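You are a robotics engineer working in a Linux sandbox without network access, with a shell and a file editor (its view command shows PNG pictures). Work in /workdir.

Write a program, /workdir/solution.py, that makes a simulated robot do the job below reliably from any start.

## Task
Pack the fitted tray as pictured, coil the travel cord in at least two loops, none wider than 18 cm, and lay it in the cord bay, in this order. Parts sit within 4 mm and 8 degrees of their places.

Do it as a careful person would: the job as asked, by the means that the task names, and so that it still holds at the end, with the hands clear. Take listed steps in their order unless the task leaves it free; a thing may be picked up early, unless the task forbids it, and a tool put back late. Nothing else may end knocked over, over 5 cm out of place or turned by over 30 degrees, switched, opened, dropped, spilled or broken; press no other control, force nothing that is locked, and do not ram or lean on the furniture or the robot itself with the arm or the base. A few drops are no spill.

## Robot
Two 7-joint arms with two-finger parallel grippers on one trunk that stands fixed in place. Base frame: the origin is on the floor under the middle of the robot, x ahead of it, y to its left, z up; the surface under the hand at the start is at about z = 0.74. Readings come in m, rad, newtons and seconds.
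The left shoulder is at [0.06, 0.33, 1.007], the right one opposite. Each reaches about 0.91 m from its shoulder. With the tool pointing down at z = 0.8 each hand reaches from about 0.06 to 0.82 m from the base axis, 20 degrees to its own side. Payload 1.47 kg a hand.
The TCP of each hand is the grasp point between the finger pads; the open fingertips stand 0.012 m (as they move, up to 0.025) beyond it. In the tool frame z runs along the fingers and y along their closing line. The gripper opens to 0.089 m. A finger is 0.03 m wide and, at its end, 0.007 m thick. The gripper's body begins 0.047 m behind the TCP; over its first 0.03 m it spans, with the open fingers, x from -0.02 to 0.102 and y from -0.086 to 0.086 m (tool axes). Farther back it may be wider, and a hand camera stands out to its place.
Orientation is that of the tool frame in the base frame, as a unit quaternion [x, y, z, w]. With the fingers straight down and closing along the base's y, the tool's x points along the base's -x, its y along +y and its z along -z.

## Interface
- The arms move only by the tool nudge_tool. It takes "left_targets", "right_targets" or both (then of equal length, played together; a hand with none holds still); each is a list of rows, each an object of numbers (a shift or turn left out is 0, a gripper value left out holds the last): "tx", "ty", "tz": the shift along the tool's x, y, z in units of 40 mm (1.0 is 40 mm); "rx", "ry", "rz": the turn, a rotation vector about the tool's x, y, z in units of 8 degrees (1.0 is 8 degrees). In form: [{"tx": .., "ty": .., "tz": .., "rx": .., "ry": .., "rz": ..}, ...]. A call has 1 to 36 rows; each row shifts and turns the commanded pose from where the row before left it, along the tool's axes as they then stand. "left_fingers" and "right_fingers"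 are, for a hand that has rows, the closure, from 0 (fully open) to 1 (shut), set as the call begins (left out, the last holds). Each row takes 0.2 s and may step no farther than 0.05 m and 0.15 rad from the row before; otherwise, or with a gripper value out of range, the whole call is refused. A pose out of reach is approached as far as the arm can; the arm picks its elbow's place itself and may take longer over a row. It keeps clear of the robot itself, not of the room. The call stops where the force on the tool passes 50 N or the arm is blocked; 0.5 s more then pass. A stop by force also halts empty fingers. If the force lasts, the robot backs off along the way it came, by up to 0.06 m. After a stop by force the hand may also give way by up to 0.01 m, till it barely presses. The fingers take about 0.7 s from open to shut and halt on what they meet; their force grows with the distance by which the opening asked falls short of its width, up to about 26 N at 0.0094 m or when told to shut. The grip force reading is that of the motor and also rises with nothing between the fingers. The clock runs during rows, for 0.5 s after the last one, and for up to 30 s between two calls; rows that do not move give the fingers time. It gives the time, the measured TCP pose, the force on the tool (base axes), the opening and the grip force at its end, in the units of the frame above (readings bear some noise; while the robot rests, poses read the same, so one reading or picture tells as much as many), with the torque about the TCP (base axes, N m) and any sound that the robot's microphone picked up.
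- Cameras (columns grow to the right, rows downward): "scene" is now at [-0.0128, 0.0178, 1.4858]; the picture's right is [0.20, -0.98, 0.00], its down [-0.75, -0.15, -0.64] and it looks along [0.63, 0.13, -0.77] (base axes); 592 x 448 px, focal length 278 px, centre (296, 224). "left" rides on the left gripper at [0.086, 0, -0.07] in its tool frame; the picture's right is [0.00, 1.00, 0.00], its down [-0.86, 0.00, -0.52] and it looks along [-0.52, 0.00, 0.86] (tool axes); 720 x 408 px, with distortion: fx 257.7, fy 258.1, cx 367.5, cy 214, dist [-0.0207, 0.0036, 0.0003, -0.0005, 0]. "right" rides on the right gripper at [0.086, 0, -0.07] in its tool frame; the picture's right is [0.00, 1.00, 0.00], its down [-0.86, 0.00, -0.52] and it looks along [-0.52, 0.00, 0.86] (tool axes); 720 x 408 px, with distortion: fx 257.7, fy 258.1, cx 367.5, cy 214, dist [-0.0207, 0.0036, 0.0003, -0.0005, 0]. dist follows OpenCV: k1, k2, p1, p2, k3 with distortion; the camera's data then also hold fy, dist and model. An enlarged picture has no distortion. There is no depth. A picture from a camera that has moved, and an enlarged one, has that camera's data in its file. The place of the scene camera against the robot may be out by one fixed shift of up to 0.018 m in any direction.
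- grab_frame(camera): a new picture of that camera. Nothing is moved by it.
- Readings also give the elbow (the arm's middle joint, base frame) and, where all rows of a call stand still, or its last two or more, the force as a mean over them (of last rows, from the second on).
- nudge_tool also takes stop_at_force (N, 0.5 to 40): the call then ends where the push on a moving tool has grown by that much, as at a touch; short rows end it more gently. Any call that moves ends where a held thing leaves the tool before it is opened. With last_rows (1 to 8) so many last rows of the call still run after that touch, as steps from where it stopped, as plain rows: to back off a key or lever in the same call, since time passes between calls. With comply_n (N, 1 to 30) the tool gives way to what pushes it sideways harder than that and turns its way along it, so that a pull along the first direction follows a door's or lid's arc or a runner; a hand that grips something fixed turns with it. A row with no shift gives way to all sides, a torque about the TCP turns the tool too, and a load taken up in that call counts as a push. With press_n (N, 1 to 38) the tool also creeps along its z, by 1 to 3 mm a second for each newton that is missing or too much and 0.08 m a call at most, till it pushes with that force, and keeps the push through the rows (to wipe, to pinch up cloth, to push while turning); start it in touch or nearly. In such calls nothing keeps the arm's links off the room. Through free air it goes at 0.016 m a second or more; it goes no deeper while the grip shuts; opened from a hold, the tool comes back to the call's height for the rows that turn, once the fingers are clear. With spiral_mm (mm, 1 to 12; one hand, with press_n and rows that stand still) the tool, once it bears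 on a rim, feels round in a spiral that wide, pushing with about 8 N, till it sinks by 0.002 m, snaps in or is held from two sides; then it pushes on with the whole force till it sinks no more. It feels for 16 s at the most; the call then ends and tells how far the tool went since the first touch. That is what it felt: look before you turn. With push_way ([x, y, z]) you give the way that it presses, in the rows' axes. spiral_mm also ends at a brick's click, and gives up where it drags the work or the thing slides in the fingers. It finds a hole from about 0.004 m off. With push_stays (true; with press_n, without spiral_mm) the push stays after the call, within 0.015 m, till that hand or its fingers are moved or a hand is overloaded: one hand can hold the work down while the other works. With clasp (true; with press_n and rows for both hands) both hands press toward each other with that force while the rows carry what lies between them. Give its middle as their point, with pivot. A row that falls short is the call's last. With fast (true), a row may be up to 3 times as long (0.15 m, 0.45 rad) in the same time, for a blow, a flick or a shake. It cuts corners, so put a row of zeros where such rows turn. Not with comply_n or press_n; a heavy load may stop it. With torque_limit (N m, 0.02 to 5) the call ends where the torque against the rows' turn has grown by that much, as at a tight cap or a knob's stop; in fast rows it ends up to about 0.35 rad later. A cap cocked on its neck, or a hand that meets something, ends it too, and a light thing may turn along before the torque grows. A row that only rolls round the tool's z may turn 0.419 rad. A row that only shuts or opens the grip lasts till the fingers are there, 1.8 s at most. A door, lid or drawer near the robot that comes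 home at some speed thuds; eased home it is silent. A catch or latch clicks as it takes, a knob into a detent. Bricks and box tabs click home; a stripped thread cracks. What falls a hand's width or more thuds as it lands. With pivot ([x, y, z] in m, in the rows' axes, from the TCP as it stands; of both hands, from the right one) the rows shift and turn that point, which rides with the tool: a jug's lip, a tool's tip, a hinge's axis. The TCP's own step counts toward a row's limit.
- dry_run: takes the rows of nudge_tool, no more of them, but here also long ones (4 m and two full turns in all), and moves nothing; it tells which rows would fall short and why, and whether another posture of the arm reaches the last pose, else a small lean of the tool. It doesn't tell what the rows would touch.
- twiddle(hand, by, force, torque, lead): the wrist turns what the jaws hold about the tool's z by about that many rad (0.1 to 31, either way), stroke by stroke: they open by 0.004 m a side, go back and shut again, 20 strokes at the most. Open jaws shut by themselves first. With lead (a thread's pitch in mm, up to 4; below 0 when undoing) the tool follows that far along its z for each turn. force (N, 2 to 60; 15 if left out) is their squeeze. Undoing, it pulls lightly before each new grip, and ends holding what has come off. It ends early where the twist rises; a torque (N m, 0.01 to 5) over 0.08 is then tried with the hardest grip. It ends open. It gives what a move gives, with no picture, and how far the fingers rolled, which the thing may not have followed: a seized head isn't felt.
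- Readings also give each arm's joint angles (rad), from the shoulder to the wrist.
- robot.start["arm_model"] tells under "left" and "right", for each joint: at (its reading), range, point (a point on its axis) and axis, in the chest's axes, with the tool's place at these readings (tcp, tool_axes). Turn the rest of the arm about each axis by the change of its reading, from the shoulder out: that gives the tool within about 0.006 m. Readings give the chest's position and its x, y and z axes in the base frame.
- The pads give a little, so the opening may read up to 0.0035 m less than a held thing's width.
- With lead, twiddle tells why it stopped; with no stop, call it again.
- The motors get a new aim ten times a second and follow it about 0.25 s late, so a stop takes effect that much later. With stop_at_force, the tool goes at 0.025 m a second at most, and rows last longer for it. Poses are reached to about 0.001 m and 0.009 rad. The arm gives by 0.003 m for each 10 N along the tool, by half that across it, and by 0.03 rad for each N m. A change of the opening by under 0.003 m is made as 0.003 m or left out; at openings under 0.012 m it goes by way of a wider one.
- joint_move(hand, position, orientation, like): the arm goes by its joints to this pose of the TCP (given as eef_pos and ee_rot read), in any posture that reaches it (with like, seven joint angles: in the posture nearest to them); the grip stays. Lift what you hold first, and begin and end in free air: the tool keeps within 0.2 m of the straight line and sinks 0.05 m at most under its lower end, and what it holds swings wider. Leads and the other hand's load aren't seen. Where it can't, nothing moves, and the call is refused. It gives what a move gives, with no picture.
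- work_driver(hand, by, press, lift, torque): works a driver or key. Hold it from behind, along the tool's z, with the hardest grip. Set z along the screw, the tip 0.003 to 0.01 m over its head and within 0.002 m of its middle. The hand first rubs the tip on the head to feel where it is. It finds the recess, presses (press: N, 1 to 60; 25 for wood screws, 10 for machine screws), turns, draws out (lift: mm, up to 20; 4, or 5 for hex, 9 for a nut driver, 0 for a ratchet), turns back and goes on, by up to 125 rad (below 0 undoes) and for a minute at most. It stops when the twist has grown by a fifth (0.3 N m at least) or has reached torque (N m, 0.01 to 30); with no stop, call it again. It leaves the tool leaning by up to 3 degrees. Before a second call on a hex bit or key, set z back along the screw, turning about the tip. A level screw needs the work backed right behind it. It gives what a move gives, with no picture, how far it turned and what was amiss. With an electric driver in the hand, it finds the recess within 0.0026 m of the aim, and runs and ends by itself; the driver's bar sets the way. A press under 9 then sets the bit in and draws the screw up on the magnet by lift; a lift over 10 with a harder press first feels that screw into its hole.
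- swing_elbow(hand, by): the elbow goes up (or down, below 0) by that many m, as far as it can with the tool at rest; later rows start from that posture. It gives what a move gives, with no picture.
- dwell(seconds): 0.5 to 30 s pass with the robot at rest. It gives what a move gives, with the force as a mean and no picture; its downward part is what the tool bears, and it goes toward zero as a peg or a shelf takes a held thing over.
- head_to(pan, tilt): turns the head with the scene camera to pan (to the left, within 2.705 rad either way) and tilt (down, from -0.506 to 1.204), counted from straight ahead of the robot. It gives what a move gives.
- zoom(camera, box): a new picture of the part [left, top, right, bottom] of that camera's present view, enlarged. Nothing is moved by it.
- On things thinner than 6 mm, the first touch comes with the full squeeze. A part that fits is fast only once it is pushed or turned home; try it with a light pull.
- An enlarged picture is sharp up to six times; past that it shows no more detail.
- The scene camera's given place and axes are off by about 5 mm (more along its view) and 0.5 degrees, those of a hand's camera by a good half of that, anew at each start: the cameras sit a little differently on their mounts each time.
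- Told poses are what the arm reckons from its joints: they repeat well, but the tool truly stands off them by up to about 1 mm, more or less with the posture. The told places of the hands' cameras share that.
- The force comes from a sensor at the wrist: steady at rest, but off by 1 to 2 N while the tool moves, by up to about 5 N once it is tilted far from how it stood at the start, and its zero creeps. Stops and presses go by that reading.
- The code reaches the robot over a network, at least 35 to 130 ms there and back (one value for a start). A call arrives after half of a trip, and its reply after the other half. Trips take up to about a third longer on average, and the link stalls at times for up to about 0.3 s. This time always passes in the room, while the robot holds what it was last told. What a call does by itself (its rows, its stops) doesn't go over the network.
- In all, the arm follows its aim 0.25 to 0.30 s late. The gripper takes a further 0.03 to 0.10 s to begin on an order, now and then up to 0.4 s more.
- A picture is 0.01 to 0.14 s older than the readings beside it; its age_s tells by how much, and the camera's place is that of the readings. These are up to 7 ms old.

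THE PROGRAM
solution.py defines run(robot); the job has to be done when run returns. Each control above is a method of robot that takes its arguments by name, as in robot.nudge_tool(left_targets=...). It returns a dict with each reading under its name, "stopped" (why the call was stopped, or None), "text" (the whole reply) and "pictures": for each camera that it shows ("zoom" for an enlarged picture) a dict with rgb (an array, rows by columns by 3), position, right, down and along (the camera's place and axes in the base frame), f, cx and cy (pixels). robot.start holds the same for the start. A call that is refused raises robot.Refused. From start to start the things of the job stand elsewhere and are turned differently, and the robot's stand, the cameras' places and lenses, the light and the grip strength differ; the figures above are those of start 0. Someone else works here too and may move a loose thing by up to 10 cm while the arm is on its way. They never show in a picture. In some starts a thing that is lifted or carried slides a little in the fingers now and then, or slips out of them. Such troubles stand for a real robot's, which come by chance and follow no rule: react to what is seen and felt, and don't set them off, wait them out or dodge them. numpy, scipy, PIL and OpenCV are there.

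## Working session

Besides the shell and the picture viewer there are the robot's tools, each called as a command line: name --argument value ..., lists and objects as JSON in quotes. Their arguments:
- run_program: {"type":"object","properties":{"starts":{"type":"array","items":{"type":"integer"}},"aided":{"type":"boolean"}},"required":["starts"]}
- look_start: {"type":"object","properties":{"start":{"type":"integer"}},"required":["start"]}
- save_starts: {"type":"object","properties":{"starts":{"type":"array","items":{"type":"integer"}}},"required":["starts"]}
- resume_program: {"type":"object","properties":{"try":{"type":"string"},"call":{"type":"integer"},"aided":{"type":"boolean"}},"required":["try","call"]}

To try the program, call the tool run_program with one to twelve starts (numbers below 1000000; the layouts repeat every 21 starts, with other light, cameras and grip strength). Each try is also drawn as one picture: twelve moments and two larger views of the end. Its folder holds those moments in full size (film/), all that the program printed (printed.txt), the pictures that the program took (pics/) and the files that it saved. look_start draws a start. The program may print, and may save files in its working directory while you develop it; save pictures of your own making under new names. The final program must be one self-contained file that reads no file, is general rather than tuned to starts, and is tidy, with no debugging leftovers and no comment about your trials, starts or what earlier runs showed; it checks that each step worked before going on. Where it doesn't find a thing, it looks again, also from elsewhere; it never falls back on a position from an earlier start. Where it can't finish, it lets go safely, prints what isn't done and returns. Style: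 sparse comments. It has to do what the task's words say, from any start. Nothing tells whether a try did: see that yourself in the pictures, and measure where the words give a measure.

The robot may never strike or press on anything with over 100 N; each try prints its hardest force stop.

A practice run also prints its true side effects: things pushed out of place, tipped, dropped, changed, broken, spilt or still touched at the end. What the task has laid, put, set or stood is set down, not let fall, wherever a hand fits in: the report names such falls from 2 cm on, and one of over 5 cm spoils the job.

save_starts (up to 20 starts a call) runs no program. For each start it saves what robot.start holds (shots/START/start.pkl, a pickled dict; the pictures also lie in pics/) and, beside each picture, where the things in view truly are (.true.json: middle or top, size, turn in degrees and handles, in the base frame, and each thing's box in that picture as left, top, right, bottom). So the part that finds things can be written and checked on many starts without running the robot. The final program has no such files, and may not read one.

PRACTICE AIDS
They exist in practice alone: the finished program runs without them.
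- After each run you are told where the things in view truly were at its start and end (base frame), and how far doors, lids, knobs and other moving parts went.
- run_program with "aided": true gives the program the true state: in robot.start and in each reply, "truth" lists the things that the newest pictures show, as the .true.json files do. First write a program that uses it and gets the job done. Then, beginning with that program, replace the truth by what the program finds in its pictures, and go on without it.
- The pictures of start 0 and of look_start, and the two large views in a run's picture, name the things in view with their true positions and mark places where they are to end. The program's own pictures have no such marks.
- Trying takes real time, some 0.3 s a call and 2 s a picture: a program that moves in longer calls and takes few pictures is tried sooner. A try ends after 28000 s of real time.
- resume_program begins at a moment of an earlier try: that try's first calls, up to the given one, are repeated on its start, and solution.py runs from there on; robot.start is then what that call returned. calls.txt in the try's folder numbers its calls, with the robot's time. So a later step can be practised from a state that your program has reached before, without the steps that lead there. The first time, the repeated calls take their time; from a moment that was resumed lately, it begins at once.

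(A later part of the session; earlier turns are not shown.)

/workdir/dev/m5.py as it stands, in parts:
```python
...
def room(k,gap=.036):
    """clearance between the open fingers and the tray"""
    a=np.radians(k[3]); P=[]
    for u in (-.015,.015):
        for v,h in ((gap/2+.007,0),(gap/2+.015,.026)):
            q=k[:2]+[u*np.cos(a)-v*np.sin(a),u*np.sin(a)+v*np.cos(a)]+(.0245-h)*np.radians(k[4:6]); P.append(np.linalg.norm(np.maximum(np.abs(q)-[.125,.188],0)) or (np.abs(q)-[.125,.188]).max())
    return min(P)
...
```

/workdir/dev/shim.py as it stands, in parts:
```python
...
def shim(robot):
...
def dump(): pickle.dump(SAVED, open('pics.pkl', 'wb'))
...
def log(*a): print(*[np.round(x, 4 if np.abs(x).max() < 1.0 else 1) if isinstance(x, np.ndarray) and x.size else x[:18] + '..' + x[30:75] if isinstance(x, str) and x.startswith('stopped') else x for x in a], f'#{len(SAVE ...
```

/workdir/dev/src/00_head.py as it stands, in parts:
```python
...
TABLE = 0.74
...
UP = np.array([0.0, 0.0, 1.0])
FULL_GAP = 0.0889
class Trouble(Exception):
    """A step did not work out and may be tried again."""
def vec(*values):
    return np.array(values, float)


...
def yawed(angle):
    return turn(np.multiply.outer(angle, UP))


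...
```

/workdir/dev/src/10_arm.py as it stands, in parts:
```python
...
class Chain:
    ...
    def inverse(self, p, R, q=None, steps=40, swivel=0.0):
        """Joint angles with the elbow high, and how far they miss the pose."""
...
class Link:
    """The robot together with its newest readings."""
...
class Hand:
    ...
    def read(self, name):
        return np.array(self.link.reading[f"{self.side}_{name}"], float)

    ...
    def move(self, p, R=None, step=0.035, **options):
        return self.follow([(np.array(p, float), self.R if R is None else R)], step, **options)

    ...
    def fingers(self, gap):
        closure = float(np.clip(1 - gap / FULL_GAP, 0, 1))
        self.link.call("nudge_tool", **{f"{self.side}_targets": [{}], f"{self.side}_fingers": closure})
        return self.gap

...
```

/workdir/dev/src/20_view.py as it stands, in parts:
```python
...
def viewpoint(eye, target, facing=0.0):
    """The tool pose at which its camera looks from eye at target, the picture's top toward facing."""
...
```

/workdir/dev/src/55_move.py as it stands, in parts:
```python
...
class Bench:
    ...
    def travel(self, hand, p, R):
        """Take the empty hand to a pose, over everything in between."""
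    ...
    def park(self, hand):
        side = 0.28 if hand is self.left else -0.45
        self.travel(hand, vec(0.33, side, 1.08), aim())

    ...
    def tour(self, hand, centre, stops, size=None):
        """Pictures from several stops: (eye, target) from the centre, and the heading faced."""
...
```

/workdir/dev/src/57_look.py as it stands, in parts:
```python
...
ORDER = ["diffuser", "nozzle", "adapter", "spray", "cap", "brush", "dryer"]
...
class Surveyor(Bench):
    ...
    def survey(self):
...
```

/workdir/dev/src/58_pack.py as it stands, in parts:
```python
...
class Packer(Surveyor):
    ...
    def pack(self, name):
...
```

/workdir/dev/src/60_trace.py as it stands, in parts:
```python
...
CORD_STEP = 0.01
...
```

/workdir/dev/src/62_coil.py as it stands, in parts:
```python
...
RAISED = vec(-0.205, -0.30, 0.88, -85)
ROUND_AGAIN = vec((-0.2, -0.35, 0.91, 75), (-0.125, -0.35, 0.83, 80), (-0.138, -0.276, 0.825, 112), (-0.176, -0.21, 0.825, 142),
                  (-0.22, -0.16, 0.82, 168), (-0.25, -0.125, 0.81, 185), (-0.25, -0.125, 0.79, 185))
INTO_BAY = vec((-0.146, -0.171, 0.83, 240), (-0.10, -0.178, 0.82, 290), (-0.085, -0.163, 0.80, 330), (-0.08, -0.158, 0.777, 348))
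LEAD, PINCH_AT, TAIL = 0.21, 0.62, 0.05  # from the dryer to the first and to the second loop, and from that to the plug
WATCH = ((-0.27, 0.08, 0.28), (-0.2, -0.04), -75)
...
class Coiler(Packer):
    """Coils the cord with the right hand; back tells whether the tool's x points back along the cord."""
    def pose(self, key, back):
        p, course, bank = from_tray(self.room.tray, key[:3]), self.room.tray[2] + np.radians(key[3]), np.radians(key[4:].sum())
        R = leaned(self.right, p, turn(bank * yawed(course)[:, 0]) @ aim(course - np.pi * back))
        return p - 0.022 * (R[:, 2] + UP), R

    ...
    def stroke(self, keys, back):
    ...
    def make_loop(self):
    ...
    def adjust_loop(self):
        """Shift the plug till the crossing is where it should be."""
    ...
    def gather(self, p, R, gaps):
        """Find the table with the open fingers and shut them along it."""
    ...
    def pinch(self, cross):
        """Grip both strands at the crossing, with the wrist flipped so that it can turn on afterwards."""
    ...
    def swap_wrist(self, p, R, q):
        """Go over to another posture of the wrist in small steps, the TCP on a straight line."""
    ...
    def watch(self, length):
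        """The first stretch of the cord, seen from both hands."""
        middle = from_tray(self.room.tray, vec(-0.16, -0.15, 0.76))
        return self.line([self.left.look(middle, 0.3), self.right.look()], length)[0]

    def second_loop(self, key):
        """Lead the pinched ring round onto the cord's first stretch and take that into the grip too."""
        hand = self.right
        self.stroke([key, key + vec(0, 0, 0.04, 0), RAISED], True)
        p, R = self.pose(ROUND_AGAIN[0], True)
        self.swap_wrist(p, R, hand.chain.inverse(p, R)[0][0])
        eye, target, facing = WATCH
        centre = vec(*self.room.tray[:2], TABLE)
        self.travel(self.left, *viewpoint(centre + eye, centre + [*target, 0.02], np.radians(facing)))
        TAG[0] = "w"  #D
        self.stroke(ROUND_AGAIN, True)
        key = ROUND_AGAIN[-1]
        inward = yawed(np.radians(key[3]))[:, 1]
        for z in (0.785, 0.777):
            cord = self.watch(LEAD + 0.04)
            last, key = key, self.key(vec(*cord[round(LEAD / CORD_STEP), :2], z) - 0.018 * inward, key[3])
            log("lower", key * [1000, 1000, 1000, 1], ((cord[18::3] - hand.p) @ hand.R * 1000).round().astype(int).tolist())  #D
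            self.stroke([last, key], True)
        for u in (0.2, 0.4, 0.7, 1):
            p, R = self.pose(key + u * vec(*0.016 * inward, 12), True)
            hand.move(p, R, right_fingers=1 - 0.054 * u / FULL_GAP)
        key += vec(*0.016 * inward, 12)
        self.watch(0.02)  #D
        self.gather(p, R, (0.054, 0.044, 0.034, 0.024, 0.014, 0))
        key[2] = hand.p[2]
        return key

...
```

```bash
cd /workdir && cat dev/src/58_pack.py; cat dev/shim.py dev/mk.sh; for f in dev/e_pack.py dev/e_c1.py dev/e_c2.py dev/e_f.py dev/e_g.py dev/t_coil.py dev/mkctx.py; do echo "== $f"; cat $f; done
```

```text
# ---------------------------------------------------------------- packing

PLACES = {  # x, y, height and yaw in the tray's frame
    "diffuser": (0.010, 0.048, 0.005, 0), "nozzle": (0.090, 0.150, 0.005, 90), "adapter": (0.090, 0.085, 0.005, 90),
    "spray": (0.090, 0.028, 0.005, 0), "cap": (0.090, 0.028, 0.0543, 0), "brush": (0.085, -0.096, 0.005, -90),
    "dryer": (-0.1106, 0.139, 0.041, 0)}
BAY = vec(-0.039, -0.098, FLOOR)
BAY_HALF = vec(0.080, 0.084)
HOVER = 0.06
DRYER_DETOUR = vec((-0.125, 0.27, 0.81), (-0.245, 0.19, 0.81), (-0.245, -0.06, 0.81))  # draws its cord off the tray
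OPENING = 0.013
FEELING = np.r_[[vec(0, 0, 0)], 0.003 * yawed(np.arange(6) * np.pi / 3)[:, :, 0]]
ANY = range(0, 360, 12)
HOLDS = {  # headings of the hand on the upright part, the width gripped, and how low the fingers go
    "diffuser": [(ANY, 0.051, 0.037)],
    "nozzle": [((90, 270), 0.056, 0.028)],
    "adapter": [((0, 180), 0.032, 0.027), ((90, 270), 0.038, 0.027)],
    "spray": [(ANY, 0.028, 0.022)],
    "cap": [(ANY, 0.028, 0.004)],
}
ROUGH_HOLDS = {"nozzle": [(ANY, 0.056, 0.003)], "adapter": [(ANY, 0.048, 0.012)]}  # good enough to fetch it
Plan = collections.namedtuple("Plan", "cost hand grip width goal twist")


def grips(name, rough):
    """Tool poses in the part's own frame, the widths gripped and what each costs."""
    def grip(pad, R, width, depth, cost):
        return frame(pad - R[:, 2] * (tip_depth(width) - depth), R), width, cost

    def across(pad, yaws, rolls, width, depth):
        return [grip(pad, aim(yaw, pitch) @ turn([roll, 0, 0]), width, depth - 0.011 * abs(roll), 2 * abs(roll) + abs(pitch))
                for yaw in yaws for pitch in np.radians([-12, 0, 12]) for roll in np.radians(rolls)]

    def upright(holds, extra):
        return [grip(UP * (low + 0.009 * np.cos(pitch) + 0.015 * abs(np.sin(pitch))) - short * yawed(yaw)[:, 0],
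                     aim(yaw, pitch), width, 0.009, extra + 2 * pitch ** 2 + 200 * short)
                for yaws, width, low in holds for yaw in np.radians(yaws) for pitch in np.radians([-15, -8, *range(0, 61, 6)])
                for short in ((0, 0.005) if pitch > 0.7 else (0,))]

    if name == "dryer":
        ways = across(vec(0.054, 0, 0) + 0.058 * HANDLE_WAY, [heading(HANDLE_WAY)], range(-16, 17, 4), 0.0357, 0.011)
    elif name == "brush":
        ways = across(vec(-0.015, 0, 0.0155), (0, np.pi), range(-36, 37, 4), 0.016, 0.009)
    else:
        ways = upright(HOLDS[name], 0) + upright(ROUGH_HOLDS.get(name, []) if rough else [], 0.7)
    return [np.array(column) for column in zip(*ways)]


def effort(hand, relief, poses, gaps):
    """The cost of working at these tool poses (infinite if out of reach or too tight), and the turn of the wrist."""
    cost, wound = np.full(len(poses), np.inf), np.zeros(len(poses))
    for gap in np.unique(gaps):
        i = np.flatnonzero((gaps == gap) & (poses[:, 2, 2] < -0.3) & hand.chain.near_enough(poses[:, :3, 3], poses[:, :3, :3]))
        i = i[relief.hand(poses[i, :3, 3], poses[i, :3, :3], gap, 0.004) > 0.0012]
        if not len(i):
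            continue
        p, R = poses[i, :3, 3], poses[i, :3, :3]
        tight = sum(relief.hand(p - 0.015 * R[:, :, 2], R, gap, r) < 0.002 for r in (0.008, 0.016, 0.028))
        q, miss = hand.chain.inverse(p + 0.002 * outward(hand, p), R)
        miss += hand.chain.inverse(p + HOVER * UP, R, q, 16)[1]
        stretch = np.minimum(hand.chain.inverse(p + 0.02 * outward(hand, p), R, q, 16)[1], 0.02)
        fine = (miss < 0.001) & (np.abs(q[:, 6]) < 2.75) & (relief.arm(hand.chain.forward(q)[2]) > 0)
        cost[i] = np.where(fine, 0.3 * tight + 80 * stretch + 0.02 * q[:, 6] ** 2 + 0.3 * q[:, 4] ** 2, np.inf)
        wound[i] = np.sign(hand.chain.axes[0, 2]) * (q[:, 0] + q[:, 2] - q[:, 6])
    return cost, wound


class Packer(Surveyor):
    """Picks the parts up and sets them down."""

    cord_trails = True

    def plans(self, name, T, goal, twists, rough=False):
        """Ways to take a part from T to the goal, turned there by one of the twists; the best first."""
        relief, (G, widths, costs) = self.room.relief(name), grips(name, rough)
        found = []
        for hand in self.hands:
            take, before = effort(hand, relief, T @ G, widths + OPENING)
            best = np.argsort(take + costs)[:min(np.isfinite(take).sum(), 60)]
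            for twist in twists if len(best) else ():
                end = goal @ frame(0, yawed(twist))
                leave, after = effort(hand, relief, end @ G[best], widths[best] + 0.008)
                spin = rotvec(end[:3, :3] @ T[:3, :3].T)[2]
                spin = after - before[best] + wrap(spin - after + before[best])
                total = take[best] + costs[best] + leave + 0.1 * spin ** 2
                found += [Plan(c, hand, G[i], widths[i], end, s) for c, i, s in zip(total, best, spin) if np.isfinite(c)]
        return sorted(found, key=lambda plan: plan.cost)

    def route(self, name, plan, start, end):
        """Tool poses that carry the part as low as may be between two tool poses, or None."""
        relief, hand, a, b = self.room.relief(name), plan.hand, start[:3, 3], end[:3, 3]
        load = moved(np.linalg.inv(plan.grip), np.concatenate(SHAPES[name])[::2])
        spin = plan.twist + wrap(rotvec(end[:3, :3] @ start[:3, :3].T)[2] - plan.twist)
        tilt = rotvec(yawed(-spin) @ end[:3, :3] @ start[:3, :3].T)
        lines = [[a, a + at * (b - a) + bow * unit(np.cross(UP, b - a)), b]
                 for bow in (0, 0.04, -0.04, 0.08, -0.08, 0.13, -0.13) for at in (0.3, 0.5, 0.7)]
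        if name == "dryer" and self.cord_trails:
            lines = [[a, *from_tray(self.room.tray, DRYER_DETOUR), b]]
        ways = []
        for line in lines:
            p = resample(np.array(line), 0.015)
            u = np.linspace(0, 1, len(p))
            R = yawed(spin * u) @ turn(np.outer(np.minimum(3 * u, 1), tilt)) @ start[:3, :3]
            need = 0.012 - np.minimum(relief.above(p, R, load, 0.012), relief.hand(p, R, plan.width, 0.012))
            lift = maximum_filter1d(need.clip(0.015), 5)
            ways.append((lift.mean() + lift.max() + 0.003 * len(p), p + np.outer(lift, UP), R))
        for _, p, R in sorted(ways, key=lambda way: way[0])[:8]:
            q, miss = hand.chain.inverse(p, R)
            if p[:, 2].max() < 1.0 and miss.max() < 0.001 and relief.arm(hand.chain.forward(q)[2]).min() > 0:
                return list(zip(p, R))
        return None

    def workable(self, name, T, plans):
        return next((plan for plan in plans[:12] if self.route(name, plan, T @ plan.grip, plan.goal @ plan.grip)), None)

    def plan(self, name, T):
        """How to bring a part to its place, or else to the cord bay for a better grip."""
        place = self.place(name)
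        twists = np.arange(0, 2 * np.pi, PERIODS.get(name, np.pi / 12))
        plan = self.workable(name, T, self.plans(name, T, place, twists))
        staged = np.linalg.norm(to_tray(self.room.tray, T[:3, 3]) - BAY) < 0.02
        if plan and (plan.cost < 1.5 or staged or name == "dryer"):
            return plan
        options = [plan] if plan else []
        for yaw in np.arange(0, PERIODS.get(name, 0.1), np.pi / 6):
            stop = frame(from_tray(self.room.tray, BAY), yawed(yaw))
            onward = self.plans(name, stop, place, twists)
            if onward:
                options += [way._replace(cost=way.cost + 0.5 * onward[0].cost) for way in self.plans(name, T, stop, twists, True)]
        plan = self.workable(name, T, sorted(options, key=lambda way: way.cost))
        if not plan:
            raise Trouble(f"the {name} cannot be reached")
        return plan

    def seated(self, name):
        T, place = self.room.parts[name], self.place(name)
        middle = np.concatenate(SHAPES[name]).mean(0)
        off = moved(T, middle) - moved(place, middle)
        twist = wrap(rotvec(T[:3, :3] @ place[:3, :3].T)[2], PERIODS[name]) if name in PERIODS else 0
        log("seated?", name, off * 1000, round(np.degrees(twist), 1))  #D
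        return np.linalg.norm(off) < 0.0045 and abs(twist) < np.radians(7)

    def pick(self, name, plan):
        """Close the hand on the part; gives the part's pose in the tool's axes."""
        hand, parts = plan.hand, self.room.parts
        tool, before = parts[name] @ plan.grip, parts[name]
        self.go(hand, tool[:3, 3] + HOVER * UP, tool[:3, :3])
        hand.fingers(plan.width + OPENING)
        middle = moved(parts[name], np.concatenate(SHAPES[name]).mean(0))
        if not self.confirm(name, [hand.look(middle, 0.2)]) or np.abs(parts[name] - before)[:3, 3].max() > 0.006:
            raise Trouble(f"the {name} has been moved")
        tool = parts[name] @ plan.grip
        p, R = tool[:3, 3], tool[:3, :3]
        near = p - 0.015 * R[:, 2]
        hand.move(vec(*near[:2], hand.p[2]), R)
        if hand.follow([(near, R), (p, R)], stop_at_force=6):
            hand.move(hand.p + HOVER * UP)
            raise Trouble(f"the fingers met something beside the {name}")
        hand.fingers(0)
        log("gripped", name, hand.side, round(hand.gap, 4), plan.width, (hand.p - p) * 1000, hand.read("gripper_force"))  #D
        if not 0.62 * plan.width < hand.gap < plan.width + 0.004:
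            self.release(hand, plan.width + OPENING)
            raise Trouble(f"the grip on the {name} is wrong")
        held = np.linalg.solve(frame(hand.p, hand.R), parts[name])
        held[1, 3] = np.linalg.inv(plan.grip)[1, 3]
        return held

    def release(self, hand, gap):
        hand.fingers(gap)
        back = hand.p - 0.015 * hand.R[:, 2]
        hand.follow([(back, hand.R), (back + (HOVER - 0.015) * UP, hand.R)])

    def in_hand(self, name, hand, held):
        """The held part's pose in the tool's axes as the camera sees it, and the score."""
        tool = frame(hand.p, hand.R)
        view = hand.look(moved(tool @ held, np.concatenate(SHAPES[name]).mean(0)), 0.16)
        T, score = best_fit(name, [tool @ held], [view], vec(0.004, 0.001, 0.004, 0, 0.1, 0), (5, 3, 2, 1.5, 1.5), about=tool)
        return np.linalg.solve(tool, T), score

    def carry(self, name, hand, poses, **options):
        """Move with a part in the hand, and notice if it is lost."""
        gap, held = hand.gap, np.linalg.solve(frame(hand.p, hand.R), self.room.parts[name])
        stop = hand.follow(poses, **options)
        self.room.parts[name] = frame(hand.p, hand.R) @ held
        if hand.gap < 0.5 * gap or "left the tool" in (stop or ""):
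            log("LOST", name, stop, hand.gap, self.room.parts[name][:3, 3])  #D
            self.room.parts[name] = self.resting(name, self.room.parts[name])
            hand.move(hand.p + HOVER * UP)
            raise Trouble(f"the {name} slipped out of the fingers")
        return stop

    def resting(self, name, T):
        """Where a part would stand if it came straight down."""
        ground = FLOOR if self.room.on_tray(T[:3, 3]) else TABLE
        return frame(vec(*T[:2, 3], ground), yawed(heading(T[:3, 0]))) @ POSTURES.get(name, np.eye(4))

    def set_down(self, name, plan, held):
        """Lower the part by touch; where it bears on a rim, try a little to the side."""
        hand, tool = plan.hand, plan.goal @ np.linalg.inv(held)
        p, R, high = tool[:3, 3], tool[:3, :3], []
        for shift in [*FEELING, None]:
            at = p + (FEELING[np.argmin(np.array(high) - 0.002 * (np.arange(len(high)) == 0))] if shift is None else shift)
            self.carry(name, hand, [(vec(*at[:2], max(hand.p[2] + 0.004 * bool(high), p[2] + 0.02)), R), (at + 0.02 * UP, R)], stop_at_force=6)
            self.carry(name, hand, [(at - 0.004 * UP, R)], step=0.002, stop_at_force=4)
            high.append(hand.p[2] - p[2])
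            log("down", (hand.p - p) * 1000, hand.read("wrist_force"))  #D
            if high[-1] < 0.0055:
                break
        if name == "cap" and plan.goal[2, 3] > RIM:
            for force in (16, 24):
                self.carry(name, hand, [(hand.p - 0.012 * UP, R)], step=0.001, stop_at_force=force)
                log("push", force, (hand.p - p) * 1000, hand.read("wrist_force"))  #D
                if hand.p[2] - p[2] < high[-1] - 0.0011:
                    break
            hand.move(vec(*at[:2], hand.p[2] + 0.0005), R)

    def transfer(self, name, plan):
        hand, parts = plan.hand, self.room.parts
        held = self.pick(name, plan)
        first, score = self.in_hand(name, hand, held)
        log("first", (first - held)[:3, 3] * 1000, np.degrees(rotvec(first[:3, :3] @ held[:3, :3].T)), round(score, 2))  #D
        route = self.route(name, plan, frame(hand.p, hand.R), plan.goal @ np.linalg.inv(held))
        if route is None:
            self.release(hand, plan.width + OPENING)
            raise Trouble(f"there is no way for the {name}")
        stop = self.carry(name, hand, route[:1] + route[1::2] + route[-1:])
        log("carried", stop, "lift", round(max(p[2] for p, _ in route) - route[0][0][2], 3), round(hand.gap, 4), hand.read("wrist_force"))  #D
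        second, score = self.in_hand(name, hand, first)
        log("second", (second - first)[:3, 3] * 1000, np.degrees(rotvec(second[:3, :3] @ first[:3, :3].T)), round(score, 2))  #D
        slide = second @ np.linalg.inv(first)
        if np.abs(second - first)[:3, 3].max() > 0.0035 or np.linalg.norm(rotvec(slide[:3, :3])) > 0.08:
            held = slide @ held
        self.set_down(name, plan, held)
        self.cord_trails &= name != "dryer"
        parts[name] = plan.goal
        self.release(hand, plan.width + 0.008)

    def pack(self, name):
        for _ in range(7):
            try:
                T = self.locate(name)
                if self.seated(name):
                    return
                plan = self.plan(name, T)
                log("plan", name, plan.hand.side, round(plan.cost, 2), "tilt", round(np.degrees(np.arccos(-0.9999 * (T @ plan.grip)[2, 2]))), "spin", round(np.degrees(plan.twist)), plan.goal[:3, 3])  #D
                self.transfer(name, plan)
            except Trouble as trouble:
                print(trouble)
        raise Trouble(f"the {name} is not in its place")


import pickle
def shim(robot):
    if 'arm_model' not in robot.start:
        r = robot.dwell(seconds=0.5); robot.start.update({k: v for k, v in r.items() if k != 'pictures'})
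        robot.start['chest position'] = [0, 0, 0]; robot.start['chest axes'] = np.eye(3); robot.start['arm_model'] = {}
        for h, g in (('left', 1), ('right', -1)):
            y = .33 * g
            robot.start['arm_model'][h] = dict(at=[0] * 7, range=[[-3.05433, 3.05433], [-2.02458, 2.05949], [-3.05433, 3.05433], [-0.05236, 3.15905], [-3.05433, 3.05433], [-1.65806, 3.10669], [-3.05433, 3.05433]],
                 point=[[.06, y, 1.007], [.06, y, 1.007], [.06, y, 1.3], [.1125, y, 1.3], [.035, y, 1.6425], [.035, y, 1.6425], [-.041, y, 1.7395]],
                 axis=[[0, 0, -g], [0, 1., 0]] * 3 + [[0, 0, -g]], tcp=[-.041, y, 1.8893], tool_axes=np.diag([-1., -1, 1]))
SAVED = []; TAG = ['']
_init = View.__init__
def _keep(self, picture, tcp, gap, mount, tint=None):
    _init(self, picture, tcp, gap, mount, tint); self.n = len(SAVED)
    SAVED.append(dict(picture, tcp=tcp, gap=gap, mount=np.array(mount), tint=tint, tag=TAG[0]))
View.__init__ = _keep
def dump(): pickle.dump(SAVED, open('pics.pkl', 'wb'))
CAL0 = {'left': np.array([-2.0, 0.8, -8.1, 0.7, -0.3, 2.3]) / 1000, 'right': np.array([-3.2, -0.4, 3.5, -0.3, -0.9, -4.3]) / 1000}
np.set_printoptions(precision=4, suppress=True, linewidth=200)
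def log(*a): print(*[np.round(x, 4 if np.abs(x).max() < 1.0 else 1) if isinstance(x, np.ndarray) and x.size else x[:18] + '..' + x[30:75] if isinstance(x, str) and x.startswith('stopped') else x for x in a], f'#{len(SAVED)}', file=open('log.txt', 'a'), flush=True)
#!/bin/sh
cd /workdir; cat dev/src/*.py dev/shim.py "$@" > solution.py; python3 -m py_compile solution.py
== dev/e_pack.py
TN={'diffuser':'diffuser bowl','nozzle':'styling nozzle','adapter':'plug adapter','spray':'heat spray','cap':'heat spray cap','brush':'round brush','dryer':'blue travel dryer','plug':'travel dryer plug','tray':'fitted tray'}
def truth(b, name):
    t = b.link.reading.get('truth') or []; t = t['things'] if isinstance(t, dict) else t
    return next((x for x in t if x['name'] == TN[name]), None)
def spy(b):
    ih, cf = b.in_hand, b.confirm
    def in_hand(name, hand, held):
        out = ih(name, hand, held); t = truth(b, name)
        if t: log('TRUE', name, (np.array(t['centre']) - hand.p) @ hand.R * 1000, t['tilt'], round(np.degrees(wrap(np.radians(t['yaw']) - heading(hand.R[:, 1])))), 'g', -hand.R[2].round(2))
        return out
    def confirm(name, views, *a):
        out = cf(name, views, *a); t = truth(b, name)
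        if t and not out: log('TRUEAT', name, t['centre'], t['tilt'], t['yaw'])
        return out
    b.in_hand, b.confirm = in_hand, confirm
def run(robot):
    shim(robot); b = Packer(robot); spy(b)
    try:
        b.survey()
        for name in ORDER: b.pack(name)
        TAG[0] = 'END'; b.tour(b.right, b.room.tray, FRONT)
        b.park(b.left); b.park(b.right)
    except Trouble as t: print('gave up:', t)
    finally: dump(); pickle.dump((b.room.tray, b.room.parts, b.left.mount, b.left.tint, b.right.mount, b.right.tint, b.room.seen, b.room.walls), open('room.pkl', 'wb'))
== dev/e_c1.py
OVER_BAY = [((-0.04, -0.15, 0.27), (-0.04, -0.15), 90), ((-0.15, -0.15, 0.27), (-0.05, -0.15), 90), ((0.03, -0.15, 0.27), (-0.04, -0.15), 90), ((-0.12, -0.1, 0.27), (-0.11, -0.1), 0)]
def run(robot):
    b = restore(robot); R, L = b.right, b.left
    try:
        b.make_loop(); cross = b.adjust_loop()
        b.stow(b.second_loop(b.pinch(cross)))
        TAG[0] = 'z'; R.fingers(0); b.tour(R, b.room.tray, OVER_BAY, .4)
    except Trouble as t: print('gave up', t)
    finally: dump()
== dev/e_c2.py
OVER_BAY = [((-0.04, -0.15, 0.27), (-0.04, -0.15), 90), ((-0.15, -0.15, 0.27), (-0.05, -0.15), 90), ((0.03, -0.15, 0.27), (-0.04, -0.15), 90), ((-0.12, -0.1, 0.27), (-0.11, -0.1), 0)]
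def run(robot):
    b = restore(robot); R, L = b.right, b.left
    try:
        b.stow(b.second_loop(b.key(R.p, np.degrees(heading(R.R[:, 0])) - 180)))
        TAG[0] = 'z'; R.fingers(0); b.tour(R, b.room.tray, OVER_BAY, .4)
    except Trouble as t: print('gave up', t)
    finally: dump()
== dev/e_f.py
def run(robot):
    b = restore(robot); R, L = b.right, b.left
    t = b.room.tray * [1, 1, 0]
    def see(tag, c=(-.08, -.11, .77)): TAG[0] = tag; L.look(t + c, .24); R.look(t + c, .26)
    try:
        k = b.key(R.p, np.degrees(heading(R.R[:, 0])) + 180)
        for n in KEYS:
            n = vec(*n); b.stroke([k, n], True); k = n; see('w')
        for gap in (.012, .018, .026): R.fingers(gap)
        see('w')
        R.move(R.p + .03 * UP, step=.004); R.move(R.p + .09 * UP); see('w')
    except Trouble as t: print('gave up', t)
    finally: dump()
== dev/e_g.py
OVER_BAY = [((-0.04, -0.16, 0.27), (-0.04, -0.17), 90), ((-0.14, -0.15, 0.27), (-0.05, -0.17), 90), ((0.03, -0.15, 0.27), (-0.04, -0.17), 90), ((-0.07, -0.1, 0.27), (-0.12, -0.1), 0), ((-0.05, -0.04, 0.27), (-0.04, -0.03), -90)]
def run(robot):
    b = restore(robot); R, L = b.right, b.left
    try:
        R.fingers(0); TAG[0] = 'z'
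        for e, t, f in OVER_BAY:
            c = vec(*b.room.tray[:2], TABLE); v = b.glance(R, c + e, c + [*t, 0], f); SAVED.pop(); R.look(from_tray(b.room.tray, BAY), .32)
    except Trouble as t: print('gave up', t)
    finally: dump()
== dev/t_coil.py
from lib import *
import glob
def ctx(run):
    st=sorted(glob.glob(f'/workdir/runs/{run}*'))[0].split('start')[-1]; return pickle.load(open(f'/workdir/runs/027_start{st}/room.pkl','rb'))[:2]
def tr(vs,tray,parts,**k):
    d=parts['dryer']; return trace_cord(vs,moved(d,vec(.054,0,0)+.136*HANDLE_WAY),d[:3,:3]@HANDLE_WAY,tray*[1,1,0],**k)
def tile(v,c,tray,box=(-.3,.1,-.3,.06),S=900):
    x0,x1,y0,y1=box; X,Y=np.meshgrid(np.arange(x1,x0,-1/S),np.arange(y1,y0,-1/S),indexing='ij')
    im=sample(np.asarray(v.raw['rgb'],np.float32),v.project(from_tray(tray,np.stack([X,Y,0*X+.752],-1))),0); im=(255*(im/255)**.7).astype(np.uint8)
    P=to_tray(tray,v.on_plane(v.project(c),.752))
    for i,p in enumerate(P): cv2.circle(im,(int((y1-p[1])*S),int((x1-p[0])*S)),2,cv2.applyColorMap(np.uint8([[i*255//len(P)]]),cv2.COLORMAP_JET)[0,0].tolist(),-1)
    return im
if __name__=='__main__':
    ims=[]
    for run,idx in eval(sys.argv[1]):
        tray,parts=ctx(run); V=load(run,'z'); vs=[V[i] for i in idx]; t=time.time(); c,s=tr(vs,tray,parts); H=headings(c)
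        print(run,idx,round(time.time()-t,1),'s',s.mean().round(2),s.min().round(2),'turns',((H[-1]-H[0])/360).round(2),'z',c[20:,2].mean().round(3),c[20:,2].max().round(3),to_tray(tray,c[-1]).round(3)); ims.append(tile(vs[0],c,tray))
    while len(ims)%5 and len(ims)>5: ims.append(ims[0]*0)
    cv2.imwrite('/tmp/a.png',np.vstack([np.hstack(ims[i:i+5]) for i in range(0,len(ims),5)])[...,::-1])
== dev/mkctx.py
import sys,pickle,zlib,base64,numpy as np
d=sys.argv[1]; t=list(pickle.load(open(f'/workdir/runs/{d}/room.pkl','rb'))); t[6]=np.round(t[6],2).astype(np.float16)
open(f'/workdir/dev/ctx_{d}.py','w').write(f'''import zlib, base64
def restore(robot):
    shim(robot); b = Coiler(robot); r = b.room
    r.tray, r.parts, b.left.mount, b.left.tint, b.right.mount, b.right.tint, seen, r.walls = pickle.loads(zlib.decompress(base64.b64decode({base64.b64encode(zlib.compress(pickle.dumps(t),9))!r})))
    r.seen = seen.astype(np.float32); b.cord_trails = False; return b
def snap(b, tag, box=(130, 150, 430, 377)): SAVED.append(dict(b.link.call('zoom', camera='scene', box=list(box))['pictures']['zoom'], tag=tag))
def leftwatch(b):
    t = b.room.tray * [1, 1, 0]; b.left.fingers(0); b.travel(b.left, *viewpoint(t + vec(-.175, .22, 1.1), t + vec(-.085, -.15, .8), -1.3))
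def watchl(b, tag, size=.42):
    TAG[0] = tag; b.left.look(b.room.tray * [1, 1, 0] + vec(-.06, -.12, .8), size)
''')
open(f'/workdir/dev/ctx_{d}.py','a').write('''
def stereo(b, tag, size=.42, eyes=((-.30, .17, 1.05), (-.04, .30, 1.10))):
    t = b.room.tray * [1, 1, 0]; c = t + vec(-.07, -.11, .80); L = b.left; TAG[0] = tag
    P = []
    for e in eyes:
        e = t + e; R = aim(heading(e - c)); P.append((e - R @ CAMERA_AT, R))
    order = sorted(range(len(P)), key=lambda i: np.linalg.norm(P[i][0] - L.p)); n = len(SAVED)
    for i in order:
        if np.linalg.norm(P[i][0] - L.p) > .01: b.travel(L, *P[i])
        L.look(c, size)
    SAVED[n:] = [SAVED[n + order.index(i)] for i in range(len(P))]
''')
```

```bash
cd /workdir && cat runs/043*/log.txt | tail -30 | cut -c1-220; echo; cat runs/046*/log.txt | cut -c1-200; ls runs | tail -30
```

```text
stroke None [ -0.2  -0.3   0.9 -85. ] [-0.2058  0.5267  0.4   ] 0.2 [-0.2  0.3  0.5  2.   3.  -0.9  1.9] 0.0048 #0
stroke None [ -0.2  -0.1   0.8 185. ] [-0.6549  0.7141  0.1   ] 0.3 [ 0.3  0.2  0.4  2.5 -0.1  0.6  0.7] 0.0043 #0
lower [-202.9  -91.2  785.   185. ] [[79, -5, 40], [51, -11, 32], [21, -9, 35]] #2
stroke None [ -0.2  -0.1   0.8 185. ] [ 0.4 -1.1  0.5] 0.2 [ 0.4  0.3  0.3  2.2 -0.2  0.6  0.7] 0.0043 #2
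lower [-226.6  -77.4  777.   185. ] [[7, -2, 36], [-23, 1, 39], [-52, 0, 33]] #4
stroke None [ -0.2  -0.1   0.8 185. ] [-0.1507  0.2316 -0.5   ] 0.3 [ 0.4  0.3  0.3  2.3 -0.2  0.6  0.8] 0.0043 #4
touch 0.7403 #6
pinch 0.0043 27.8 #6
stroke None [ -0.2  -0.1   0.8 202. ] [-0.2408 -0.5267 -0.1   ] 0.5 [ 0.3  0.2  0.4  2.3 -0.1  0.7  0.4] 0.0043 #6
lead [22.9  0.2 14.1] #8
stroke None [ -0.1  -0.2   0.8 330. ] [ 0.4 -0.   1. ] 0.4 [-0.1  0.5  0.6  2.  -0.4  0.8 -1.9] 0.0043 #8
stroke None [ -0.1  -0.2   0.8 348. ] [2.1 0.9 4.7] 0.3 [-0.1  0.6  0.6  1.9 -0.5  0.8 -2.2] 0.0043 #10

stroke None [ -0.2  -0.1   0.8 200. ] [-0.2131 -0.5259 -0.1504] 0.4 [ 0.5  0.3  0.3  2.2 -0.4  0.8  0.8] 0.0043 #0
stroke None [ -0.2  -0.2   0.8 208. ] [0.4164 0.5241 0.2474] 0.6 [ 0.5  0.3  0.2  2.1 -0.7  1.   0.7] 0.0043 #2
stroke None [ -0.1  -0.2   0.8 245. ] [-0.2736 -0.4052 -0.5526] 0.2 [ 0.4  0.2  0.2  2.4 -1.   0.6  0.3] 0.0043 #4
stroke None [ -0.1  -0.2   0.8 285. ] [0.1481 0.2425 0.0342] 0.3 [ 0.1  0.2  0.4  2.2 -0.3  0.5 -1.2] 0.0043 #6
stroke None [ -0.1  -0.1   0.9 300. ] [-0.0507 -0.0438 -0.2   ] 0.4 [ 0.1  0.3  0.5  2.  -0.2  0.9 -1.4] 0.0043 #8
stroke None [ -0.1  -0.1   0.9 340. ] [0.9465 0.0618 0.5   ] 0.2 [-0.   0.4  0.6  1.8 -0.3  1.  -2.1] 0.0043 #10
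stroke None [ -0.1  -0.2   0.8 346. ] [-0.1473  0.9618 -0.4   ] 0.1 [-0.   0.5  0.6  1.9 -0.3  0.8 -2.2] 0.0043 #12
stroke None [ -0.1  -0.2   0.8 348. ] [ 0.2544 -0.3382  0.    ] 0.2 [-0.   0.6  0.5  2.  -0.4  0.7 -2.2] 0.0043 #14
023_start1
024_start1
025_start1
026_start1
027_start2
027_start3
027_start4
027_start5
027_start6
027_start7
028_start7
029_start7
030_start7
031_start7
032_start7
033_start7
034_start7
035_start7
036_start7
037_start7
038_start2
039_start2
040_start2
041_start2
042_start2
043_start2
044_start2
045_start2
046_start2
047_start2
```

```bash
cd /workdir && python3 - <<'EOF'
import re
p='dev/src/62_coil.py'; s=open(p).read()
s=s.replace('''INTO_BAY = vec((-0.146, -0.171, 0.83, 240), (-0.10, -0.178, 0.82, 290), (-0.085, -0.163, 0.80, 330), (-0.08, -0.158, 0.777, 348))
''','''INTO_BAY = vec((-0.165, -0.16, 0.82, 208, 30), (-0.135, -0.172, 0.83, 245, 30), (-0.105, -0.17, 0.83, 285, 10),
               (-0.10, -0.14, 0.865, 300, 0), (-0.08, -0.13, 0.865, 340, 0), (-0.08, -0.152, 0.82, 346, 0), (-0.08, -0.158, 0.777, 348, 0))
OVER_BAY = [((-0.04, -0.16, 0.27), (-0.04, -0.17), 90), ((-0.14, -0.15, 0.27), (-0.05, -0.17), 90),
            ((0.03, -0.15, 0.27), (-0.04, -0.17), 90), ((-0.07, -0.1, 0.27), (-0.12, -0.1), 0)]
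''')
i=s.index('    def second_loop(self, key):')
s=s[:i]+'''    def lead_round(self, key):
        """Lead the pinched ring round to the cord's first stretch."""
        hand = self.right
        self.stroke([key, key + vec(0, 0, 0.04, 0), RAISED], True)
        p, R = self.pose(ROUND_AGAIN[0], True)
        self.swap_wrist(p, R, hand.chain.inverse(p, R)[0][0])
        eye, target, facing = WATCH
        centre = vec(*self.room.tray[:2], TABLE)
        self.travel(self.left, *viewpoint(centre + eye, centre + [*target, 0.02], np.radians(facing)))
        TAG[0] = "w"  #D
        self.stroke(ROUND_AGAIN, True)
        return ROUND_AGAIN[-1]

    def take_lead(self, key):
        """Take the cord's first stretch into the grip too, and lift it; gives the key reached."""
        hand, course = self.right, ROUND_AGAIN[-1, 3]
        inward = yawed(np.radians(course))[:, 1]
        for z in (0.785, 0.777):
            cord = self.watch(LEAD + 0.04)
            last, key = key, self.key(vec(*cord[round(LEAD / CORD_STEP), :2], z) - 0.018 * inward, course)
            log("lower", key * [1000, 1000, 1000, 1], ((cord[18::3] - hand.p) @ hand.R * 1000).round().astype(int).tolist())  #D
            if np.abs(key[:2] - [-0.215, -0.125]).max() > 0.075:
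                raise Trouble("the cord does not leave the dryer as it should")
            self.stroke([last, key], True)
        for u in (0.2, 0.4, 0.7, 1):
            p, R = self.pose(key + u * vec(*0.016 * inward, 12), True)
            hand.move(p, R, right_fingers=1 - 0.054 * u / FULL_GAP)
        key += vec(*0.016 * inward, 12)
        self.watch(0.02)  #D
        self.gather(p, R, (0.054, 0.044, 0.034, 0.024, 0.014, 0))
        key[2] = hand.p[2]
        raised = vec(*(key[:2] + [0.012, -0.008]), 0.80, 200, 15)
        self.stroke([key, raised], True)
        return raised

    def holds_lead(self):
        hand = self.right
        end = (self.watch(LEAD - 0.03)[-1] - hand.p) @ hand.R
        log("lead", end * 1000)  #D
        return end[2] < 0.034

    def stow(self, key):
        hand = self.right
        self.stroke([key, *INTO_BAY[:3]], True)
        self.watch(0.02)  #D
        self.stroke(INTO_BAY[2:5], True)
        self.watch(0.02)  #D
        self.stroke(INTO_BAY[4:], True)
        self.watch(0.02)  #D
        for gap in (0.012, 0.018, 0.026):
            hand.fingers(gap)
        hand.move(hand.p + 0.03 * UP, step=0.004)
        hand.move(hand.p + 0.09 * UP)

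    def coil(self):
        self.make_loop()
        key = self.lead_round(self.pinch(self.adjust_loop()))
        for _ in range(3):
            key = self.take_lead(key)
            if self.holds_lead():
                break
        self.stow(key)
        TAG[0] = "z"  #D
        self.right.fingers(0)
        self.tour(self.right, self.room.tray, OVER_BAY, 0.4)
'''
open(p,'w').write(s)
p='dev/src/55_move.py'; s=open(p).read()
EOF
cat > dev/e_all.py <<'EOF'
exec_spy = True
TN={'diffuser':'diffuser bowl','nozzle':'styling nozzle','adapter':'plug adapter','spray':'heat spray','cap':'heat spray cap','brush':'round brush','dryer':'blue travel dryer','plug':'travel dryer plug','tray':'fitted tray'}
def truth(b, name):
    t = b.link.reading.get('truth') or []; t = t['things'] if isinstance(t, dict) else t
    return next((x for x in t if x['name'] == TN[name]), None)
def spy(b):
    cf = b.confirm
    def confirm(name, views, *a):
        out = cf(name, views, *a); t = truth(b, name)
        if t and not out: log('TRUEAT', name, t['centre'], t['tilt'], t['yaw'])
        return out
    b.confirm = confirm
def keep(b): pickle.dump((b.room.tray, b.room.parts, b.left.mount, b.left.tint, b.right.mount, b.right.tint, b.room.seen, b.room.walls), open('room.pkl', 'wb'))
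NCALL = [0]
_call = Link.call
def counted(self, control, **a): NCALL[0] += 1; return _call(self, control, **a)
Link.call = counted
def run(robot):
    import traceback
    shim(robot); b = Coiler(robot); spy(b)
    try:
        b.survey()
        for name in ORDER: b.pack(name)
        keep(b); log('PACKED at call', NCALL[0])
        b.coil()
        b.park(b.left); b.park(b.right)
    except Trouble as t: print('gave up:', t)
    except Exception: print(traceback.format_exc()[-600:])
    finally: dump(); keep(b)
EOF
sh dev/mk.sh dev/e_all.py
```

```text
(no output)
```

run_program --starts '[8,9,10,11]' --aided true

```text
start 8: the program ran to its end; ended at 743 s after 443 calls; force stops 0; side effects: ds cord is still touched; picture: runs/048_start8/film.png
truly, at the start (base frame, m): blue travel dryer middle [0.731, 0.403, 0.761], turned -92.0 degrees; diffuser bowl middle [0.659, -0.245, 0.768], turned 88.0 degrees; styling nozzle middle [0.829, -0.227, 0.767], turned 167.0 degrees; plug adapter middle [0.547, -0.178, 0.76], turned -80.0 degrees; heat spray middle [0.556, -0.372, 0.775], turned -35.0 degrees; round brush middle [0.759, -0.255, 0.755], turned -90.0 degrees; heat spray cap middle [0.727, -0.39, 0.752], turned 15.0 degrees; travel cord middle [0.511, 0.208, 0.743]; cord bay top [0.586, -0.038, 0.745], turned -90.0 degrees; travel dryer plug middle [0.465, -0.273, 0.748], turned -180.0 degrees; motor carrier middle [0.6, -0.48, 0.752], turned -90.0 degrees; lint filter middle [0.5, -0.49, 0.749], turned -90.0 degrees; mica sleeve middle [0.7, -0.49, 0.771], turned -90.0 degrees; filter cap middle [0.5, -0.58, 0.752], turned -90.0 degrees; fan rotor middle [0.6, -0.58, 0.753], turned -90.0 degrees; heater coil middle [0.7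, -0.58, 0.769], turned -90.0 degrees
truly, at the end (base frame, m): blue travel dryer middle [0.597, 0.146, 0.781], turned -88.0 degrees; diffuser bowl middle [0.635, 0.107, 0.773], turned 87.0 degrees; styling nozzle middle [0.716, 0.209, 0.772], turned -90.0 degrees; plug adapter middle [0.716, 0.143, 0.765], turned -90.0 degrees; heat spray middle [0.717, 0.086, 0.78], turned -50.0 degrees; round brush middle [0.711, -0.038, 0.76], turned -90.0 degrees; heat spray cap middle [0.717, 0.086, 0.807], turned 76.0 degrees; travel cord middle [0.457, -0.086, 0.763]; cord bay top [0.587, -0.039, 0.745], turned -90.0 degrees; travel dryer plug middle [0.388, -0.046, 0.761], turned 104.0 degrees; fitted tray middle [0.626, 0.059, 0.762], turned -90.0 degrees; packing leaflet middle [0.869, 0.079, 0.873], turned -90.0 degrees
the nozzle has been moved
gave up: the cord does not leave the dryer as it should

start 9: the program ran to its end; ended at 549 s after 295 calls; force stops 0; side effects: none; picture: runs/048_start9/film.png
truly, at the start (base frame, m): blue travel dryer middle [0.731, 0.403, 0.761], turned -92.0 degrees; diffuser bowl middle [0.861, -0.263, 0.768], turned -149.0 degrees; styling nozzle middle [0.675, -0.192, 0.767], turned -114.0 degrees; plug adapter middle [0.529, -0.22, 0.76], turned -123.0 degrees; heat spray middle [0.624, -0.301, 0.775], turned 94.0 degrees; round brush middle [0.764, -0.264, 0.755], turned -88.0 degrees; heat spray cap middle [0.651, -0.375, 0.752], turned -50.0 degrees; travel cord middle [0.511, 0.208, 0.743]; cord bay top [0.586, -0.038, 0.745], turned -90.0 degrees; travel dryer plug middle [0.465, -0.273, 0.748], turned -180.0 degrees; fitted tray middle [0.625, 0.06, 0.762], turned -90.0 degrees; lint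 filter middle [0.5, -0.49, 0.749], turned -90.0 degrees
truly, at the end (base frame, m): blue travel dryer middle [0.731, 0.403, 0.761], turned -92.0 degrees; diffuser bowl middle [0.635, 0.109, 0.773], turned -118.0 degrees; styling nozzle middle [0.716, 0.21, 0.772], turned -90.0 degrees; plug adapter middle [0.716, 0.146, 0.765], turned -90.0 degrees; heat spray middle [0.715, 0.088, 0.78], turned 94.0 degrees; round brush middle [0.764, -0.264, 0.755], turned -88.0 degrees; heat spray cap middle [0.645, -0.294, 0.754], turned -27.0 degrees; travel cord middle [0.511, 0.208, 0.743]; cord bay top [0.586, -0.038, 0.745], turned -90.0 degrees; travel dryer plug middle [0.465, -0.273, 0.748], turned -180.0 degrees; motor carrier middle [0.6, -0.48, 0.752], turned -90.0 degrees; mica sleeve middle [0.7, -0.49, 0.771], turned -90.0 degrees; lint filter middle [0.5, -0.49, 0.749], turned -90.0 degrees; heater coil middle [0.7, -0.58, 0.769], turned -90.0 degrees; fan rotor middle [0.6, -0.58, 0.753], turned -90.0 degrees; filter cap middle [0.5, -0.58, 0.752], turned -90.0 degrees
the cap slipped out of the fingers
the grip on the cap is wrong
the grip on the cap is wrong
the grip on the cap is wrong
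the grip on the cap is wrong
the grip on the cap is wrong
the grip on the cap is wrong
gave up: the cap is not in its place

start 10: the program ran to its end; ended at 601 s after 323 calls; force stops 0; side effects: none; picture: runs/048_start10/film.png
truly, at the start (base frame, m): blue travel dryer middle [0.731, 0.453, 0.761], turned -92.0 degrees; diffuser bowl middle [0.618, -0.211, 0.768], turned 171.0 degrees; styling nozzle middle [0.914, -0.169, 0.767], turned -166.0 degrees; plug adapter middle [0.529, -0.276, 0.76], turned 6.0 degrees; heat spray middle [0.369, -0.21, 0.775], turned -81.0 degrees; round brush middle [0.736, -0.207, 0.755], turned -87.0 degrees; heat spray cap middle [0.544, -0.343, 0.752], turned -55.0 degrees; travel cord middle [0.511, 0.258, 0.743]; cord bay top [0.586, 0.012, 0.745], turned -90.0 degrees; travel dryer plug middle [0.465, -0.223, 0.748], turned -180.0 degrees; fitted tray middle [0.625, 0.11, 0.762], turned -90.0 degrees; lint filter middle [0.5, -0.44, 0.749], turned -90.0 degrees; motor carrier middle [0.6, -0.43, 0.752], turned -90.0 degrees; filter cap middle [0.5, -0.53, 0.752], turned -90.0 degrees
truly, at the end (base frame, m): blue travel dryer middle [0.596, 0.194, 0.781], turned -88.0 degrees; diffuser bowl middle [0.635, 0.155, 0.773], turned -174.0 degrees; styling nozzle middle [0.715, 0.258, 0.772], turned -91.0 degrees; plug adapter middle [0.715, 0.193, 0.765], turned 91.0 degrees; heat spray middle [0.716, 0.135, 0.78], turned -171.0 degrees; round brush middle [0.709, 0.012, 0.761], turned -90.0 degrees; heat spray cap middle [0.716, 0.135, 0.807], turned -26.0 degrees; travel cord middle [0.352, 0.06, 0.749]; cord bay top [0.586, 0.009, 0.745], turned -90.0 degrees; travel dryer plug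 middle [0.505, -0.242, 0.748], turned -120.0 degrees; lint filter middle [0.5, -0.44, 0.749], turned -90.0 degrees; motor carrier middle [0.6, -0.43, 0.752], turned -90.0 degrees; fitted tray middle [0.625, 0.107, 0.762], turned -90.0 degrees; filter cap middle [0.5, -0.53, 0.752], turned -90.0 degrees; mica sleeve middle [0.7, -0.44, 0.771], turned -90.0 degrees
the grip on the adapter is wrong
the adapter slipped out of the fingers
gave up: the plug has been moved

start 11: the program ran to its end; ended at 776 s after 449 calls; force stops 0; side effects: ds cord is still touched; picture: runs/048_start11/film.png
truly, at the start (base frame, m): blue travel dryer middle [0.781, 0.403, 0.761], turned -92.0 degrees; diffuser bowl middle [0.634, -0.249, 0.768], turned 3.0 degrees; styling nozzle middle [0.747, -0.175, 0.767], turned -87.0 degrees; plug adapter middle [0.902, -0.194, 0.76], turned 40.0 degrees; heat spray middle [0.497, -0.353, 0.775], turned -110.0 degrees; round brush middle [0.817, -0.302, 0.755], turned -101.0 degrees; heat spray cap middle [0.689, -0.367, 0.752], turned -67.0 degrees; travel cord middle [0.561, 0.208, 0.743]; cord bay top [0.636, -0.038, 0.745], turned -90.0 degrees; travel dryer plug middle [0.515, -0.273, 0.748], turned -180.0 degrees; fitted tray middle [0.675, 0.06, 0.762], turned -90.0 degrees; lint filter middle [0.55, -0.49, 0.749], turned -90.0 degrees; motor carrier middle [0.65, -0.48, 0.752], turned -90.0 degrees; filter cap middle [0.55, -0.58, 0.752], turned -90.0 degrees
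truly, at the end (base frame, m): blue travel dryer middle [0.647, 0.15, 0.781], turned -88.0 degrees; diffuser bowl middle [0.685, 0.11, 0.773], turned 18.0 degrees; styling nozzle middle [0.763, 0.212, 0.772], turned -97.0 degrees; plug adapter middle [0.765, 0.147, 0.765], turned -90.0 degrees; heat spray middle [0.766, 0.09, 0.78], turned -125.0 degrees; round brush middle [0.76, -0.035, 0.761], turned -90.0 degrees; heat spray cap middle [0.766, 0.09, 0.807], turned -64.0 degrees; travel cord middle [0.491, -0.049, 0.762]; cord bay top [0.636, -0.037, 0.745], turned -90.0 degrees; travel dryer plug middle [0.412, -0.031, 0.763], turned 124.0 degrees; fitted tray middle [0.675, 0.061, 0.762], turned -90.0 degrees; packing leaflet middle [0.929, 0.086, 0.873], turned -91.0 degrees
the brush slipped out of the fingers
the brush has been moved
gave up: the cord does not leave the dryer as it should
```

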